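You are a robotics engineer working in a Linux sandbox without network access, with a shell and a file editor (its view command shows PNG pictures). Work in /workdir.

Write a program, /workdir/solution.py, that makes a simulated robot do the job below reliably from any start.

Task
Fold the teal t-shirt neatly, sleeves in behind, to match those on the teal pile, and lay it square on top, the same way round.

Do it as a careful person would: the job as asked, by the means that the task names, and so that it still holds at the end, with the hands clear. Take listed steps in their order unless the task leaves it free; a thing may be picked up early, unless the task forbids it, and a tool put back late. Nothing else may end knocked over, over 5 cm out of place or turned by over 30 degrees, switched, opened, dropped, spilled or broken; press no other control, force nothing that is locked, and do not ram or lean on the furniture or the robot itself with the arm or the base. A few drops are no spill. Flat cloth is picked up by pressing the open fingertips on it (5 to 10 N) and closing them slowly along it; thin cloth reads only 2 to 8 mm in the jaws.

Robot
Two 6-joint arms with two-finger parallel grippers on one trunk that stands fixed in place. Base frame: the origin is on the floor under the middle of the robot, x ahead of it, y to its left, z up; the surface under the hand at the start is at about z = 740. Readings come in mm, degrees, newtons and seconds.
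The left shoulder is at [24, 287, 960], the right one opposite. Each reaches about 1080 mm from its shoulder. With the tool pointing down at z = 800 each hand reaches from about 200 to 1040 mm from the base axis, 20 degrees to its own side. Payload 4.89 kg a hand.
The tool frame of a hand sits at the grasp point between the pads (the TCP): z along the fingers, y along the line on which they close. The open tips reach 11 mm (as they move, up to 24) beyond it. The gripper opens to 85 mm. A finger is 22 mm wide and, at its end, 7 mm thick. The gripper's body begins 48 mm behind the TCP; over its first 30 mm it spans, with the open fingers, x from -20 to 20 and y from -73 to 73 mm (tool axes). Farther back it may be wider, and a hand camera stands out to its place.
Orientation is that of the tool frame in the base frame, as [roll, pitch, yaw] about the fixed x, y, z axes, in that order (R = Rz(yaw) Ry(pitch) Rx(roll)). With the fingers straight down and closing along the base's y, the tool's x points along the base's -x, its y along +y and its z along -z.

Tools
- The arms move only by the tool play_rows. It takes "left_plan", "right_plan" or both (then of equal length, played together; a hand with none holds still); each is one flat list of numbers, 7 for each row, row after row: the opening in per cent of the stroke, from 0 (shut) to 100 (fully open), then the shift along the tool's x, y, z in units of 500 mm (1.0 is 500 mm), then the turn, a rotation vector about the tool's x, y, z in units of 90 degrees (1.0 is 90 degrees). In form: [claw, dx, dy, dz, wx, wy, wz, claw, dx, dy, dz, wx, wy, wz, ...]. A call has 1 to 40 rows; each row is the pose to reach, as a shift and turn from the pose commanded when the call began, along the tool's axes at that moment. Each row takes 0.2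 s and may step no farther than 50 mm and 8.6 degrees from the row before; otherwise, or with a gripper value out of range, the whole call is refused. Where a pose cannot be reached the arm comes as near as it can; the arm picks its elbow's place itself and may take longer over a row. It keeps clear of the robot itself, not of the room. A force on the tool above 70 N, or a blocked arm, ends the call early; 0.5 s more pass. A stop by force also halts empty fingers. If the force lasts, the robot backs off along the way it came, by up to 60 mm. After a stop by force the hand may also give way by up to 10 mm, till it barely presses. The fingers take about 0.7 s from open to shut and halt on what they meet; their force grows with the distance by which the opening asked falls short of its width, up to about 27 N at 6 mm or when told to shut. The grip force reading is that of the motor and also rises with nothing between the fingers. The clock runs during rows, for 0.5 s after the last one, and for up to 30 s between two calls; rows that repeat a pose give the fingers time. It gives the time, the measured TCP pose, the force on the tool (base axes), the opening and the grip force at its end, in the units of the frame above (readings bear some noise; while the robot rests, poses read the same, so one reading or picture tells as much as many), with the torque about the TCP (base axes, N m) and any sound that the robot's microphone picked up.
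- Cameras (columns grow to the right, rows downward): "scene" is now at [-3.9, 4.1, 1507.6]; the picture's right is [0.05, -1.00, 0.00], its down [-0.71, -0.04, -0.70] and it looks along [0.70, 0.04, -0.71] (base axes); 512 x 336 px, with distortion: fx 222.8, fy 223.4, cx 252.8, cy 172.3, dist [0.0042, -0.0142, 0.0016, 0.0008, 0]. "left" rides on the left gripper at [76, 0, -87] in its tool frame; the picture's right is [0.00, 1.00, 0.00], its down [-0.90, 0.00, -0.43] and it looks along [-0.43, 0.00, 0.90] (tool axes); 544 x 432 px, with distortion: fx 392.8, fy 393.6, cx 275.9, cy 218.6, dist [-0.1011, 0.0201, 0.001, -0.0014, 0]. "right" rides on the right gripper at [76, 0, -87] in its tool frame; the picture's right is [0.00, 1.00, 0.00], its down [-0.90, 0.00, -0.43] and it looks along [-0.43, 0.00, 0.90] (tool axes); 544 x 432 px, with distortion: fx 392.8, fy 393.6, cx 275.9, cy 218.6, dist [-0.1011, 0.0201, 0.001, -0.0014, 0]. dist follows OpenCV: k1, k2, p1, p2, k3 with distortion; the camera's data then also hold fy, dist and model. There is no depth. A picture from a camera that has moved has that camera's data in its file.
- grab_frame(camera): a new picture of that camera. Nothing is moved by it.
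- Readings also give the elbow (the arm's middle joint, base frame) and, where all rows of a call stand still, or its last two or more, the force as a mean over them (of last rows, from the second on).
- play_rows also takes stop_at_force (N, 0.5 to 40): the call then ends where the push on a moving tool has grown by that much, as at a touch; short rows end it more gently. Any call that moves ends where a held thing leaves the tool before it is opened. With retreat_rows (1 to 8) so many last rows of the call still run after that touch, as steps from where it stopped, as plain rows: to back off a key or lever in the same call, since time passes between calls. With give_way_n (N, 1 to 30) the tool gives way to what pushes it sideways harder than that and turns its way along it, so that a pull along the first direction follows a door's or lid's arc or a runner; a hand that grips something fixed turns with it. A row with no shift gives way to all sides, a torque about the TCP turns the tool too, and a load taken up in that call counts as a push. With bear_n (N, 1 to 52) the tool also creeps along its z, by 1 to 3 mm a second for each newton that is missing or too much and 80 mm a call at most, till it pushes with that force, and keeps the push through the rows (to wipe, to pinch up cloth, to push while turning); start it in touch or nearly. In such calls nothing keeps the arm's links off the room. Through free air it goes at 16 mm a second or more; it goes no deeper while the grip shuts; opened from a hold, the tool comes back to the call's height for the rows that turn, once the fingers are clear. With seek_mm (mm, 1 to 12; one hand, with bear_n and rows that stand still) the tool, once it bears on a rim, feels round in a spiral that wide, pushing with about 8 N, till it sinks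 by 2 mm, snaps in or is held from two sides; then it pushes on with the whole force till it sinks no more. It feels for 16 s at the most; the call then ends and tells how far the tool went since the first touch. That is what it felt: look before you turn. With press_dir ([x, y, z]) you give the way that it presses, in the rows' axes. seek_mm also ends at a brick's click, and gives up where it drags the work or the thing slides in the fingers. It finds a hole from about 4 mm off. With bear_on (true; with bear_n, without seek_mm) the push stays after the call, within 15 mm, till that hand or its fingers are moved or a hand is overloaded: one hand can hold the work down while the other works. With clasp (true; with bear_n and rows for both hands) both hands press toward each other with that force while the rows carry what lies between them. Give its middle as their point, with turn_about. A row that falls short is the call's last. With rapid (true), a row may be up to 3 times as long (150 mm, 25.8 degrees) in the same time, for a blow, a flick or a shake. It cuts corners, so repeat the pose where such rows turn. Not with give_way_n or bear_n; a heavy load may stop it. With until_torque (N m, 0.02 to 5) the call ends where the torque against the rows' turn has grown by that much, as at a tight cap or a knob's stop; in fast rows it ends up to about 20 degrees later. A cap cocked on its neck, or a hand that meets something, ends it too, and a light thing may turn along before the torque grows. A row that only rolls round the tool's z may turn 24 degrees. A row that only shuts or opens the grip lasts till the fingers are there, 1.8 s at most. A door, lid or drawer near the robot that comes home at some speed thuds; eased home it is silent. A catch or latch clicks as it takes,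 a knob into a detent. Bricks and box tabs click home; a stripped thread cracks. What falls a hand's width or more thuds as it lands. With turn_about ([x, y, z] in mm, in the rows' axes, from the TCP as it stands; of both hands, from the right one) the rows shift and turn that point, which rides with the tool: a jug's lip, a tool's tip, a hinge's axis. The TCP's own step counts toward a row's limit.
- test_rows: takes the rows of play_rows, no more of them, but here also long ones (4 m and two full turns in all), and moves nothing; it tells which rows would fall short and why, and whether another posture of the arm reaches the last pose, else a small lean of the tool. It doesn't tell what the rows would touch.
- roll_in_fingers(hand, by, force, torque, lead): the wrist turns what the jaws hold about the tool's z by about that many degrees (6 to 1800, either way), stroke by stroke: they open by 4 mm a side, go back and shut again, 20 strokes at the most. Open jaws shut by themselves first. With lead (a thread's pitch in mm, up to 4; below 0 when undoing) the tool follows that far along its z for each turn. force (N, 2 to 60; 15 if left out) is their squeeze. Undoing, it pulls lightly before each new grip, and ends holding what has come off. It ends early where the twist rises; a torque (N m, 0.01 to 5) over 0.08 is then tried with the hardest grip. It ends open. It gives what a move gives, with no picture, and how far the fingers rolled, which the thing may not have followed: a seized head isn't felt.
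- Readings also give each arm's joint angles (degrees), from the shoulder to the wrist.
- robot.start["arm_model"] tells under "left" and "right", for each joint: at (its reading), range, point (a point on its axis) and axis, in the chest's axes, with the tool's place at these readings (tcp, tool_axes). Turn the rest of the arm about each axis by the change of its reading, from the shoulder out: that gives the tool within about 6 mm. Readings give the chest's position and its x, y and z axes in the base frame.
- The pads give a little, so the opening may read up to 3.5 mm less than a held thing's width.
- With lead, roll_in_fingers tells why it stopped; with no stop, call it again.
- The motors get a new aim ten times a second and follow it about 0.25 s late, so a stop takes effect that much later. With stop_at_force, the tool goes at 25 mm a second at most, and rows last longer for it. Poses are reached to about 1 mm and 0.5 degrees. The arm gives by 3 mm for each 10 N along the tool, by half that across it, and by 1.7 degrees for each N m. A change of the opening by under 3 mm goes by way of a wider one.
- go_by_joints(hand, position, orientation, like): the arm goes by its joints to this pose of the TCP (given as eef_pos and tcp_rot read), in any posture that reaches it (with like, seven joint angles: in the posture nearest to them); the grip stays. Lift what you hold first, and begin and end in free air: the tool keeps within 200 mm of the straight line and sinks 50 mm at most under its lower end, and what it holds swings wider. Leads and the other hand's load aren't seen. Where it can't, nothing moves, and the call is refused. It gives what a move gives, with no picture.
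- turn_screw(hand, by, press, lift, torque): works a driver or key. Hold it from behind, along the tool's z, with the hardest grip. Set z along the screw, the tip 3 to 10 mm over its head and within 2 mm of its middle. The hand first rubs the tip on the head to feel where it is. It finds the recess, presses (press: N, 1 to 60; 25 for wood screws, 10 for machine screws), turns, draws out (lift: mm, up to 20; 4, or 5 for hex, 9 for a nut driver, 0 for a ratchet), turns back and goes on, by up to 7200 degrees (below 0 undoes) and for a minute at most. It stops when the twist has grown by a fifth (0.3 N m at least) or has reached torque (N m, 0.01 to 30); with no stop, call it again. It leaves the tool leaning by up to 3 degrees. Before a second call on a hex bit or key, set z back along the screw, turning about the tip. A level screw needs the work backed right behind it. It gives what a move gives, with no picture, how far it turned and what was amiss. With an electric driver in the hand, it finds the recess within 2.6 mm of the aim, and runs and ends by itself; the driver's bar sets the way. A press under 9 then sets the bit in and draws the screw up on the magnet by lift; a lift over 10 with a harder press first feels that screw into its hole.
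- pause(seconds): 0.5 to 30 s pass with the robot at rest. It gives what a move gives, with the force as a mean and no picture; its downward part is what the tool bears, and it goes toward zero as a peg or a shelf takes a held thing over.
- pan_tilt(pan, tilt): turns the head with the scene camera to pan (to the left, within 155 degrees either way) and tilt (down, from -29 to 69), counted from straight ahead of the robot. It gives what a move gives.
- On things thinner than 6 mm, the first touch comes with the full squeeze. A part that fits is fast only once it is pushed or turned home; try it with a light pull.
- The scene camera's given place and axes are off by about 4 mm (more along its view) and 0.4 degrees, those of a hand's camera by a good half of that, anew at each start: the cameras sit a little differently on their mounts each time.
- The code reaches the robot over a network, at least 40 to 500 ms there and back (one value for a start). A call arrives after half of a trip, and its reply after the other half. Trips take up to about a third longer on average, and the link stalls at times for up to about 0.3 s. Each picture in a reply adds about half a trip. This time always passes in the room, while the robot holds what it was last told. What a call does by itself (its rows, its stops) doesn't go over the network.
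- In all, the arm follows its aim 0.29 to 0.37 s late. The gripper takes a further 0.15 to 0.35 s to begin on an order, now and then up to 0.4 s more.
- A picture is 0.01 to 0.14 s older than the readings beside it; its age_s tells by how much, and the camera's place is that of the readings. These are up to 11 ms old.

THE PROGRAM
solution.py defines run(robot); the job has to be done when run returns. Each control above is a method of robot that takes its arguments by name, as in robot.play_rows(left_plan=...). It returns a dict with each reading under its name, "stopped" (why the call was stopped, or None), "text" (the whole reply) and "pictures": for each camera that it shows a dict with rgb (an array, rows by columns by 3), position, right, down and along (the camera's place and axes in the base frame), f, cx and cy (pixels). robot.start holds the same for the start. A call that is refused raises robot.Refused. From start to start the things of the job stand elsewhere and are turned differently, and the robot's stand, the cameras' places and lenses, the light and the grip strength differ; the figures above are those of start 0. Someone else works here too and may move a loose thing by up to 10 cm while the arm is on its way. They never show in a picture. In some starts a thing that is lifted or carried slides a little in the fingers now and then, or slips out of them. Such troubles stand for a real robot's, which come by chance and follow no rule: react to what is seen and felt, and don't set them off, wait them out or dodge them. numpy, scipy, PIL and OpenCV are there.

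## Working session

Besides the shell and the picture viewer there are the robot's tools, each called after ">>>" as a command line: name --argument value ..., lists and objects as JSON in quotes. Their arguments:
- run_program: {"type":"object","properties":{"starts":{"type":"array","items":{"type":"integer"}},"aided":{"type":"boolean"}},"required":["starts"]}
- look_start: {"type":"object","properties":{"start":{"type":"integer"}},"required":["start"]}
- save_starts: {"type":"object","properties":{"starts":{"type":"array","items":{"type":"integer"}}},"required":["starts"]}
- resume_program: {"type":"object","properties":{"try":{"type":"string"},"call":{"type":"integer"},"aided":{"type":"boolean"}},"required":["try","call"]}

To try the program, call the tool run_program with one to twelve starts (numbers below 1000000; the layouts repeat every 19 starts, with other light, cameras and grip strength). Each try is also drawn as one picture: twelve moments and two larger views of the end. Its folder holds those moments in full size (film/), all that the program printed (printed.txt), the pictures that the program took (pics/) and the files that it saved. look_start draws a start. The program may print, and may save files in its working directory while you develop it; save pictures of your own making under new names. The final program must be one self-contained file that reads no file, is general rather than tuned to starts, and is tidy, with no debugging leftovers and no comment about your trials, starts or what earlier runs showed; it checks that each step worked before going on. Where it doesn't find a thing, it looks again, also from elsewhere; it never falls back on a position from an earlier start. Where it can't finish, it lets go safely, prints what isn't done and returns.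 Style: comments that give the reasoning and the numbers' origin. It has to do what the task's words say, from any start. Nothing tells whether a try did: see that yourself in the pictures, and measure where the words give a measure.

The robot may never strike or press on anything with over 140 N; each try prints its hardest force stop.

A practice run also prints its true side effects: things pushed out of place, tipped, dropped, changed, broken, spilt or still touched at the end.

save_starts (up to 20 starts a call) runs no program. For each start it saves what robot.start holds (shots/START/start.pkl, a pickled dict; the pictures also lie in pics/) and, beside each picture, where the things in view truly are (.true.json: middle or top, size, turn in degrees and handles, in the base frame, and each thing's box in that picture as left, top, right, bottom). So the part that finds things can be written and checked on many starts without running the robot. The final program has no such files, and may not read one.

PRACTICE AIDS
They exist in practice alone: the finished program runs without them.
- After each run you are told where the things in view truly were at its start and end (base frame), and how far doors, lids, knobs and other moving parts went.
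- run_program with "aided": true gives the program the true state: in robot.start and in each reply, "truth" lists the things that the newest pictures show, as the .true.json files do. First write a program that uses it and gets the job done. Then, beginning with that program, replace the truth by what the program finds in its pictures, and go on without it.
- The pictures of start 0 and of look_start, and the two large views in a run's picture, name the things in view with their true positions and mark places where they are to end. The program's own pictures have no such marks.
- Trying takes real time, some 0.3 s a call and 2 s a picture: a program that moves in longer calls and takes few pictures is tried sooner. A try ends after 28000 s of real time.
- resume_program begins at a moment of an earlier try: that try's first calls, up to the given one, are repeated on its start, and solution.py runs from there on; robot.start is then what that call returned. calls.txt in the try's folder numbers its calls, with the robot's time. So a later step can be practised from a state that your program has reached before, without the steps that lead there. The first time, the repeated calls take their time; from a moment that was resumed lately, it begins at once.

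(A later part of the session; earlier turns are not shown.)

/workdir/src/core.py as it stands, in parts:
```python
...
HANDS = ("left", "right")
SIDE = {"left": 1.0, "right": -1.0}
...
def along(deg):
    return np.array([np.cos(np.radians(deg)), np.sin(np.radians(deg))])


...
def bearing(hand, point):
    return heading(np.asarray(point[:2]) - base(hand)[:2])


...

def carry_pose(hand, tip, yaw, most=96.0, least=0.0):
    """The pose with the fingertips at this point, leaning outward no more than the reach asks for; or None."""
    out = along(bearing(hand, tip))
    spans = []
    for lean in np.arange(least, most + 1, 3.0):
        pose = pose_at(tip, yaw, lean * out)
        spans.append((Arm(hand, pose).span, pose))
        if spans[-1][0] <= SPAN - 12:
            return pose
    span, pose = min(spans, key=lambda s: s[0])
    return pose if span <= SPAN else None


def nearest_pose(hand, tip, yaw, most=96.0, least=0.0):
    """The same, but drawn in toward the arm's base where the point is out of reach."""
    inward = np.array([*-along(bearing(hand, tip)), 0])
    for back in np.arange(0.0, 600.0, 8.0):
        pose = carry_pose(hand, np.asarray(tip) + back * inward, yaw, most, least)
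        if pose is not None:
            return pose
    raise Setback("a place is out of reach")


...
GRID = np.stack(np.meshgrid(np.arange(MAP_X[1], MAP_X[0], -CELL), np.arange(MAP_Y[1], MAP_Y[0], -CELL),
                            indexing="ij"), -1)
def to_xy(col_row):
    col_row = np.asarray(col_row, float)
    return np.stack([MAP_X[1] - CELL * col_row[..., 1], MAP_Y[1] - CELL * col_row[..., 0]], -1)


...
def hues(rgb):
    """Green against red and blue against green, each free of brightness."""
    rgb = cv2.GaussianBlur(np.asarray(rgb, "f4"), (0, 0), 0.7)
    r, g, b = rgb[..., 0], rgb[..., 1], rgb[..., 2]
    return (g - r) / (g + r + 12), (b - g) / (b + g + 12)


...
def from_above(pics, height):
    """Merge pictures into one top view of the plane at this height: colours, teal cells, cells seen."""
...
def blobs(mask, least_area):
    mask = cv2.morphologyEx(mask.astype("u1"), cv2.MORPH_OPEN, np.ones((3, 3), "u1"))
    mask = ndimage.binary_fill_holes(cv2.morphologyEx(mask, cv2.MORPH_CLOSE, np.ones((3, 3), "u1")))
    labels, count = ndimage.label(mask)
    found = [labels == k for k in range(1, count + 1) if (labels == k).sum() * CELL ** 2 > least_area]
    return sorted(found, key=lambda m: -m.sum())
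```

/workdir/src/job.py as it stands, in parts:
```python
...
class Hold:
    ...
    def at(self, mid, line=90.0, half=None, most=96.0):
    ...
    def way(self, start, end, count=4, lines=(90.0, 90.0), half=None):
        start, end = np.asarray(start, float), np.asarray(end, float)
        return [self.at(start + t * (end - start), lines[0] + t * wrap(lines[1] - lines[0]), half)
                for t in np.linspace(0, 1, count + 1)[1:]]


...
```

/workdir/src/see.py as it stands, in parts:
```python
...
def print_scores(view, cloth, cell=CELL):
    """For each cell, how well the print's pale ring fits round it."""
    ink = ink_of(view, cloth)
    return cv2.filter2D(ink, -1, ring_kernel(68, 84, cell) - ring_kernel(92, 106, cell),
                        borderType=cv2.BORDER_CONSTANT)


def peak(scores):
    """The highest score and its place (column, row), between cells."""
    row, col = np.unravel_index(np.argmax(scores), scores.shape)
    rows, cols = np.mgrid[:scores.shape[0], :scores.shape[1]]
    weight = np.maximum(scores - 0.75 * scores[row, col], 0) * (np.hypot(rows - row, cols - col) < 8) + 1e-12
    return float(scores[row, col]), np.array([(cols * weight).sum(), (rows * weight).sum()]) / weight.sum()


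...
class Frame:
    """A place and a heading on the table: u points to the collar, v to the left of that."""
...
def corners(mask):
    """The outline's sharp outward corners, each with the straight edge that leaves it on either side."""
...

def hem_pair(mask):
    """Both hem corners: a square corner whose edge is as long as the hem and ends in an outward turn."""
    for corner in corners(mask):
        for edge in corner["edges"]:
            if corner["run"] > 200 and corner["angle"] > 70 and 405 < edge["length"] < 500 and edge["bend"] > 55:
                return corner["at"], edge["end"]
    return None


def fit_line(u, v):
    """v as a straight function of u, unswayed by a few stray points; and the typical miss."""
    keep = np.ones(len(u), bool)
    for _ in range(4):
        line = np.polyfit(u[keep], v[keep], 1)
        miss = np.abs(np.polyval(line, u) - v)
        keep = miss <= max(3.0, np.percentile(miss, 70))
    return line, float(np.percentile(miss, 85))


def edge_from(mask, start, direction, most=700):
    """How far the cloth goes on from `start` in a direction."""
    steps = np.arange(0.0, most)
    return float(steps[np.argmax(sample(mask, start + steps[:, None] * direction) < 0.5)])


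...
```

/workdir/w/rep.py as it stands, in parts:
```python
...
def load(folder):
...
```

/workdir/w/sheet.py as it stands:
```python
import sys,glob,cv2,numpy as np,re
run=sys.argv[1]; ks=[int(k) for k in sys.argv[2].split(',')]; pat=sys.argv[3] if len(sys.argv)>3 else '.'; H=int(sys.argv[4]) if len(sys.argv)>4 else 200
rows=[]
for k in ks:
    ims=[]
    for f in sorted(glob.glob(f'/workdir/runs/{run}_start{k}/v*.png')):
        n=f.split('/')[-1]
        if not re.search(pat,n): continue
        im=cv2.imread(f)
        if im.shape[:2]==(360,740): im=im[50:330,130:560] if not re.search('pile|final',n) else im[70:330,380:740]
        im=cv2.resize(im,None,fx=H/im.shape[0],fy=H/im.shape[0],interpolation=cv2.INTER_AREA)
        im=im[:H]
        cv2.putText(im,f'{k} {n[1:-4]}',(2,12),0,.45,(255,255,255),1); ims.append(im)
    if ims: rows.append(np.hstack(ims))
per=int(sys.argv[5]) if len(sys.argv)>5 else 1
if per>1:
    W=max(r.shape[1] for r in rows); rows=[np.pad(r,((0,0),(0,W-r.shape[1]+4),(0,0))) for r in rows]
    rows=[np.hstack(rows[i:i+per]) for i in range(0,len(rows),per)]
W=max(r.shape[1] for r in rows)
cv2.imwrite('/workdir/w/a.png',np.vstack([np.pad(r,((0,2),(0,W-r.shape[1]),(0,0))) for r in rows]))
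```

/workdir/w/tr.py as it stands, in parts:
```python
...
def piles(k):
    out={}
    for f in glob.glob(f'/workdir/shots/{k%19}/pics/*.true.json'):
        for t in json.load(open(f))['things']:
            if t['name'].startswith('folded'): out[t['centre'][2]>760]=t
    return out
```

View /workdir/w/a.png

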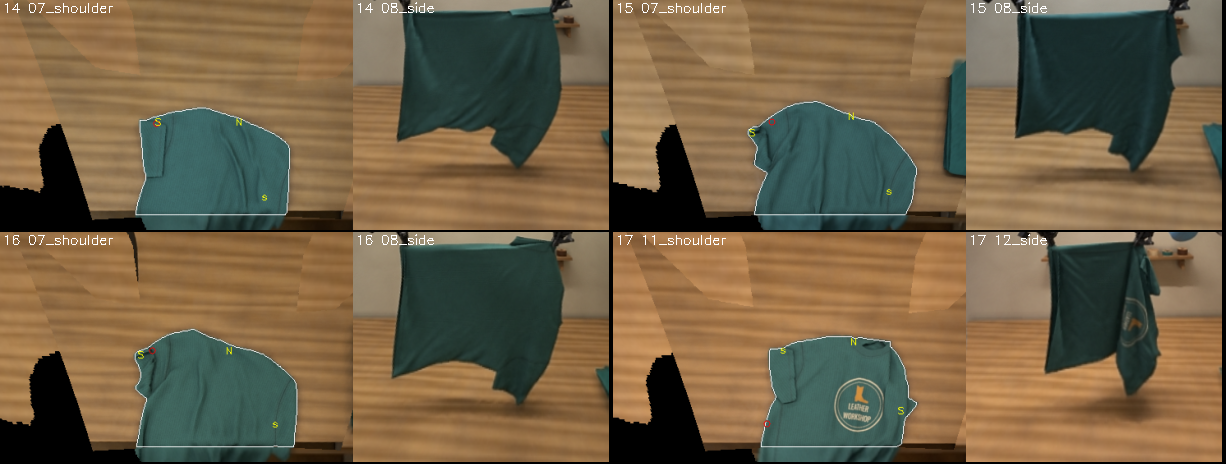

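```bash
cd /workdir; cp src/job.py w/job_007.py; python3 - <<'EOF'
import re
s=open('src/core.py').read()
s=s.replace('''def carry_pose(hand, tip, yaw, most=96.0, least=0.0):
    """The pose with the fingertips at this point, leaning outward no more than the reach asks for; or None."""
    out = along(bearing(hand, tip))
    spans = []
    for lean in np.arange(least, most + 1, 3.0):''','''def carry_pose(hand, tip, yaw, least=0.0, skew=0.0):
    """The pose with the fingertips at this point, leaning outward no more than the reach asks for; or None."""
    out = along(bearing(hand, tip) - SIDE[hand] * skew)
    spans = []
    for lean in np.arange(least, 97.0, 3.0):''')
s=s.replace('''def nearest_pose(hand, tip, yaw, most=96.0, least=0.0):''','''def nearest_pose(hand, tip, yaw, least=0.0):''')
s=s.replace('''back * inward, yaw, most, least)''','''back * inward, yaw, least)''')
open('src/core.py','w').write(s)
s=open('src/see.py').read()
a=s.index('def hem_pair'); b=s.index('def fit_line')
s=s[:a]+'''def hem_pair(mask, held):
    """Both hem corners: a straight edge as long as the hem, between two outward turns.

    It starts at a square corner, or at one that was just held, which the hang draws out to a point.
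    """
    for corner in corners(mask):
        drawn_out = any(np.linalg.norm(corner["at"] - p) < 70 for p in held) and corner["angle"] < 80
        if corner["run"] > 200 and (corner["angle"] > 70 or drawn_out):
            for edge in corner["edges"]:
                if 400 < edge["length"] < 500 and edge["bend"] > 40:
                    return corner["at"], edge["end"]
    return None


'''+s[b:]
s+='''

def short_shape(view, mask, yaw):
    """The shirt folded in half: a frame at the print, square to the fold, and how far the cloth goes either way."""
    score, cell = peak(print_scores(view, mask))
    if score < 0.15:
        return None
    frame, v = Frame(to_xy(cell), yaw), np.linspace(-160, 160, 17)
    for _ in range(2):
        line, rough = fit_line(v, np.array([edge_from(mask, frame.at(0, q), -frame.basis[0]) for q in v]))
        frame = Frame(frame.origin, frame.yaw + np.degrees(np.arctan(line[0])))
    top = np.median([edge_from(mask, frame.at(0, q), frame.basis[0]) for q in np.linspace(-75, 75, 7)])
    width = sum(edge_from(mask, frame.at(-70, 0), s * frame.basis[1]) for s in (1, -1))
    return {"frame": frame, "top": top, "fold": line[1], "rough": rough, "width": width}
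'''
open('src/see.py','w').write(s)
EOF
cat > w/t.py <<'EOF'
import pickle,glob,numpy as np,cv2,re,sys
sys.path.insert(0,'w'); import rep,tr
src=open('src/core.py').read()+open('src/see.py').read(); exec(src)
np.set_printoptions(precision=0,suppress=True,linewidth=200)
for run in sorted(glob.glob('runs/00[67]_start*')):
    k=int(run.split('start')[1]); R=rep.load(run); out=[]
    for f in sorted(glob.glob(run+'/d*_look.pkl')):
        n=int(f.split('/d')[-1][:3])
        if n<10: continue
        pics,t=pickle.load(open(f,'rb'))
        prev=[d for d in R if d['n']<n and 'left_eef_pos' in d][-2]
        held=[np.array(eval(prev[h+'_eef_pos']))[:2] for h in HANDS]
        if 'teal' not in pics[0]:
            for p in pics: p['teal']=hues(p['rgb'])[0]>0.05
        view,cloth,_=from_above(pics,748); py=tr.piles(k).get(True,{'centre':[0,-483]})['centre'][1]
        b=blobs(cloth&(GRID[...,1]>py+165)&(GRID[...,0]>570),25000)
        if not b: continue
        p=hem_pair(b[0],held); H=np.array(t['own_corners'])[:2,:2]
        vis=np.linalg.norm(H[0]-H[1])
        if p is None: out.append(f'{n}:-({vis:.0f})')
        else:
            e=min(max(np.linalg.norm(p[0]-H[i]),np.linalg.norm(p[1]-H[1-i])) for i in (0,1)); out.append(f'{n}:e{e:.0f}({vis:.0f})')
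    print(run[5:],*out)
EOF
python3 w/t.py
```

```text
006_start0 16:-(67) 29:-(29) 42:-(25)
006_start1 18:-(177) 31:-(58)
006_start10 16:-(89) 31:-(15) 46:-(37)
006_start11 20:-(154) 35:-(235)
006_start2 16:-(107) 31:e24(434) 46:-(399)
006_start3 20:-(137) 35:-(211)
006_start4 16:-(113) 31:e34(392) 46:-(432)
006_start5 20:-(175) 35:-(182)
006_start6 16:-(113) 29:-(18) 42:-(292)
006_start7 18:-(177) 31:-(178)
006_start8 16:-(145) 31:e30(423) 46:-(444)
006_start9 20:e436(227)
007_start12 16:-(207) 27:-(376) 38:-(357) 49:-(371) 60:-(373) 71:e22(409)
007_start13 16:-(192) 27:-(433) 37:-(412) 48:-(400) 59:-(398)
007_start14 17:-(165) 27:e15(408) 48:e25(434) 58:-(198)
007_start15 16:-(164) 26:e27(401) 45:e28(424) 57:-(113) 68:-(278)
007_start16 16:-(170) 26:e24(421) 46:e23(421) 56:-(189) 66:-(292)
007_start17 16:-(168) 28:-(337) 39:-(373) 49:e29(385) 69:e34(401)
007_start18 16:-(165) 27:e21(425) 37:-(395) 48:e11(418) 59:e10(412)
007_start19 16:-(197) 27:e18(444) 38:e8(446) 49:e9(447) 61:-(445)
007_start20 17:-(187) 28:e32(416) 39:-(430) 49:-(403) 60:-(437)
007_start21 19:-(141) 30:e26(421) 42:-(291) 53:e52(392) 65:e47(403)
007_start22 15:-(197) 25:-(406) 36:-(376) 47:e17(418) 57:-(400) 68:-(430)
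007_start23 16:-(175) 28:e24(397) 39:e23(451) 49:-(456) 60:-(461) 70:-(423)
```

```bash
cd /workdir; cat > w/t2.py <<'EOF'
import pickle,glob,numpy as np,cv2,re,sys
sys.path.insert(0,'w'); import rep,tr
src=open('src/core.py').read()+open('src/see.py').read(); exec(src)
np.set_printoptions(precision=0,suppress=True,linewidth=200)
for k,n in ((12,27),(13,27),(13,37),(22,25),(23,49),(20,39),(19,61),(17,28),(17,39)):
    run=f'runs/007_start{k}'; R=rep.load(run)
    pics,t=pickle.load(open(f'{run}/d{n:03d}_look.pkl','rb'))
    prev=[d for d in R if d['n']<n and 'left_eef_pos' in d][-2]
    held=[np.array(eval(prev[h+'_eef_pos']))[:2] for h in HANDS]
    view,cloth,_=from_above(pics,748); py=tr.piles(k).get(True,{'centre':[0,-483]})['centre'][1]
    b=blobs(cloth&(GRID[...,1]>py+165)&(GRID[...,0]>570),25000)
    print(k,n,held,np.array(t['own_corners'])[:2,:2].ravel())
    for c in corners(b[0])[:3]: print('   ',c['at'],round(c['angle']),[(round(e['length']),e['end'],round(e['bend'])) for e in c['edges']])
EOF
python3 w/t2.py; python3 w/sheet.py 006 2,4,8,9 'strip|laid' 190 1
```

```text
12 27 [array([636., 590.]), array([ 629., -191.])] [ 627. -180.  909.   68.]
    [618. 595.] 86 [(223, array([835., 545.]), 92), (780, array([ 628., -185.]), 141)]
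    [835. 545.] 93 [(147, array([782., 408.]), -61), (231, array([608., 585.]), 104)]
    [928.  68.] 109 [(382, array([ 632., -175.]), 108), (111, array([900., 175.]), -30)]
13 27 [array([632., 581.]), array([ 631., -182.])] [ 626. -203.  966.   65.]
    [588. 560.] 103 [(253, array([840., 558.]), 91), (758, array([ 622., -198.]), 133)]
    [848. 552.] 97 [(151, array([815., 405.]), -10), (253, array([595., 568.]), 90)]
    [968.  68.] 94 [(438, array([ 608., -182.]), 125), (144, array([900., 195.]), -8)]
13 37 [array([631., 600.]), array([ 629., -195.])] [ 636. -155.  943.  120.]
    [790. 600.] 92 [(151, array([760., 452.]), -25), (174, array([618., 620.]), 83)]
    [620. 632.] 99 [(175, array([790., 592.]), 84), (120, array([595., 515.]), 16)]
    [938. 122.] 94 [(418, array([ 610., -138.]), 126), (115, array([885., 225.]), -16)]
22 25 [array([630., 586.]), array([ 632., -186.])] [ 625. -170.  942.   84.]
    [615. 612.] 88 [(204, array([812., 560.]), 81), (783, array([ 618., -170.]), 135)]
    [812. 578.] 94 [(150, array([785., 430.]), -43), (206, array([608., 598.]), 93)]
    [948.  90.] 94 [(430, array([ 600., -162.]), 122), (106, array([905., 188.]), -22)]
23 49 [array([628., 609.]), array([ 629., -209.])] [ 629. -232.  898.  136.]
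    [765. 512.] 101 [(140, array([755., 372.]), -47), (164, array([610., 568.]), 107)]
    [652. 550.] 108 [(124, array([765., 498.]), 78), (44, array([615., 572.]), 115)]
    [640. 575.] 85 [(146, array([765., 500.]), 72), (43, array([605., 550.]), 56)]
20 39 [array([632., 597.]), array([ 631., -197.])] [ 620. -210.  922.   96.]
    [ 620. -208.] 40 [(782, array([620., 575.]), 87), (453, array([935., 118.]), 38)]
    [588. 555.] 99 [(164, array([750., 580.]), 86), (763, array([ 620., -208.]), 135)]
    [750. 580.] 101 [(170, array([790., 415.]), -31), (162, array([590., 558.]), 86)]
19 61 [array([632., 604.]), array([ 631., -210.])] [ 630. -245.  888.  118.]
    [ 630. -240.] 35 [(785, array([618., 545.]), 106), (450, array([890., 128.]), 33)]
    [755. 512.] 90 [(163, array([748., 350.]), -56), (156, array([600., 532.]), 111)]
    [615. 545.] 74 [(149, array([758., 502.]), 85), (785, array([ 630., -240.]), 148)]
17 28 [array([521., 521.]), array([ 779., -221.])] [ 796. -222.  713.  105.]
    [ 802. -228.] 59 [(152, array([ 690., -125.]), 42), (390, array([808., 162.]), -39)]
    [892. 380.] 116 [(98, array([898., 282.]), 37), (193, array([700., 395.]), 51)]
    [908. 352.] 105 [(71, array([898., 282.]), 26), (67, array([850., 388.]), 21)]
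17 39 [array([628., 574.]), array([ 630., -170.])] [ 625. -185.  922.   40.]
    [942.  38.] 101 [(371, array([ 635., -170.]), 83), (390, array([800., 400.]), -64)]
    [850. 540.] 111 [(140, array([840., 400.]), 22), (224, array([628., 562.]), 72)]
    [865. 510.] 114 [(118, array([822., 400.]), -19), (94, array([788., 562.]), 30)]
```

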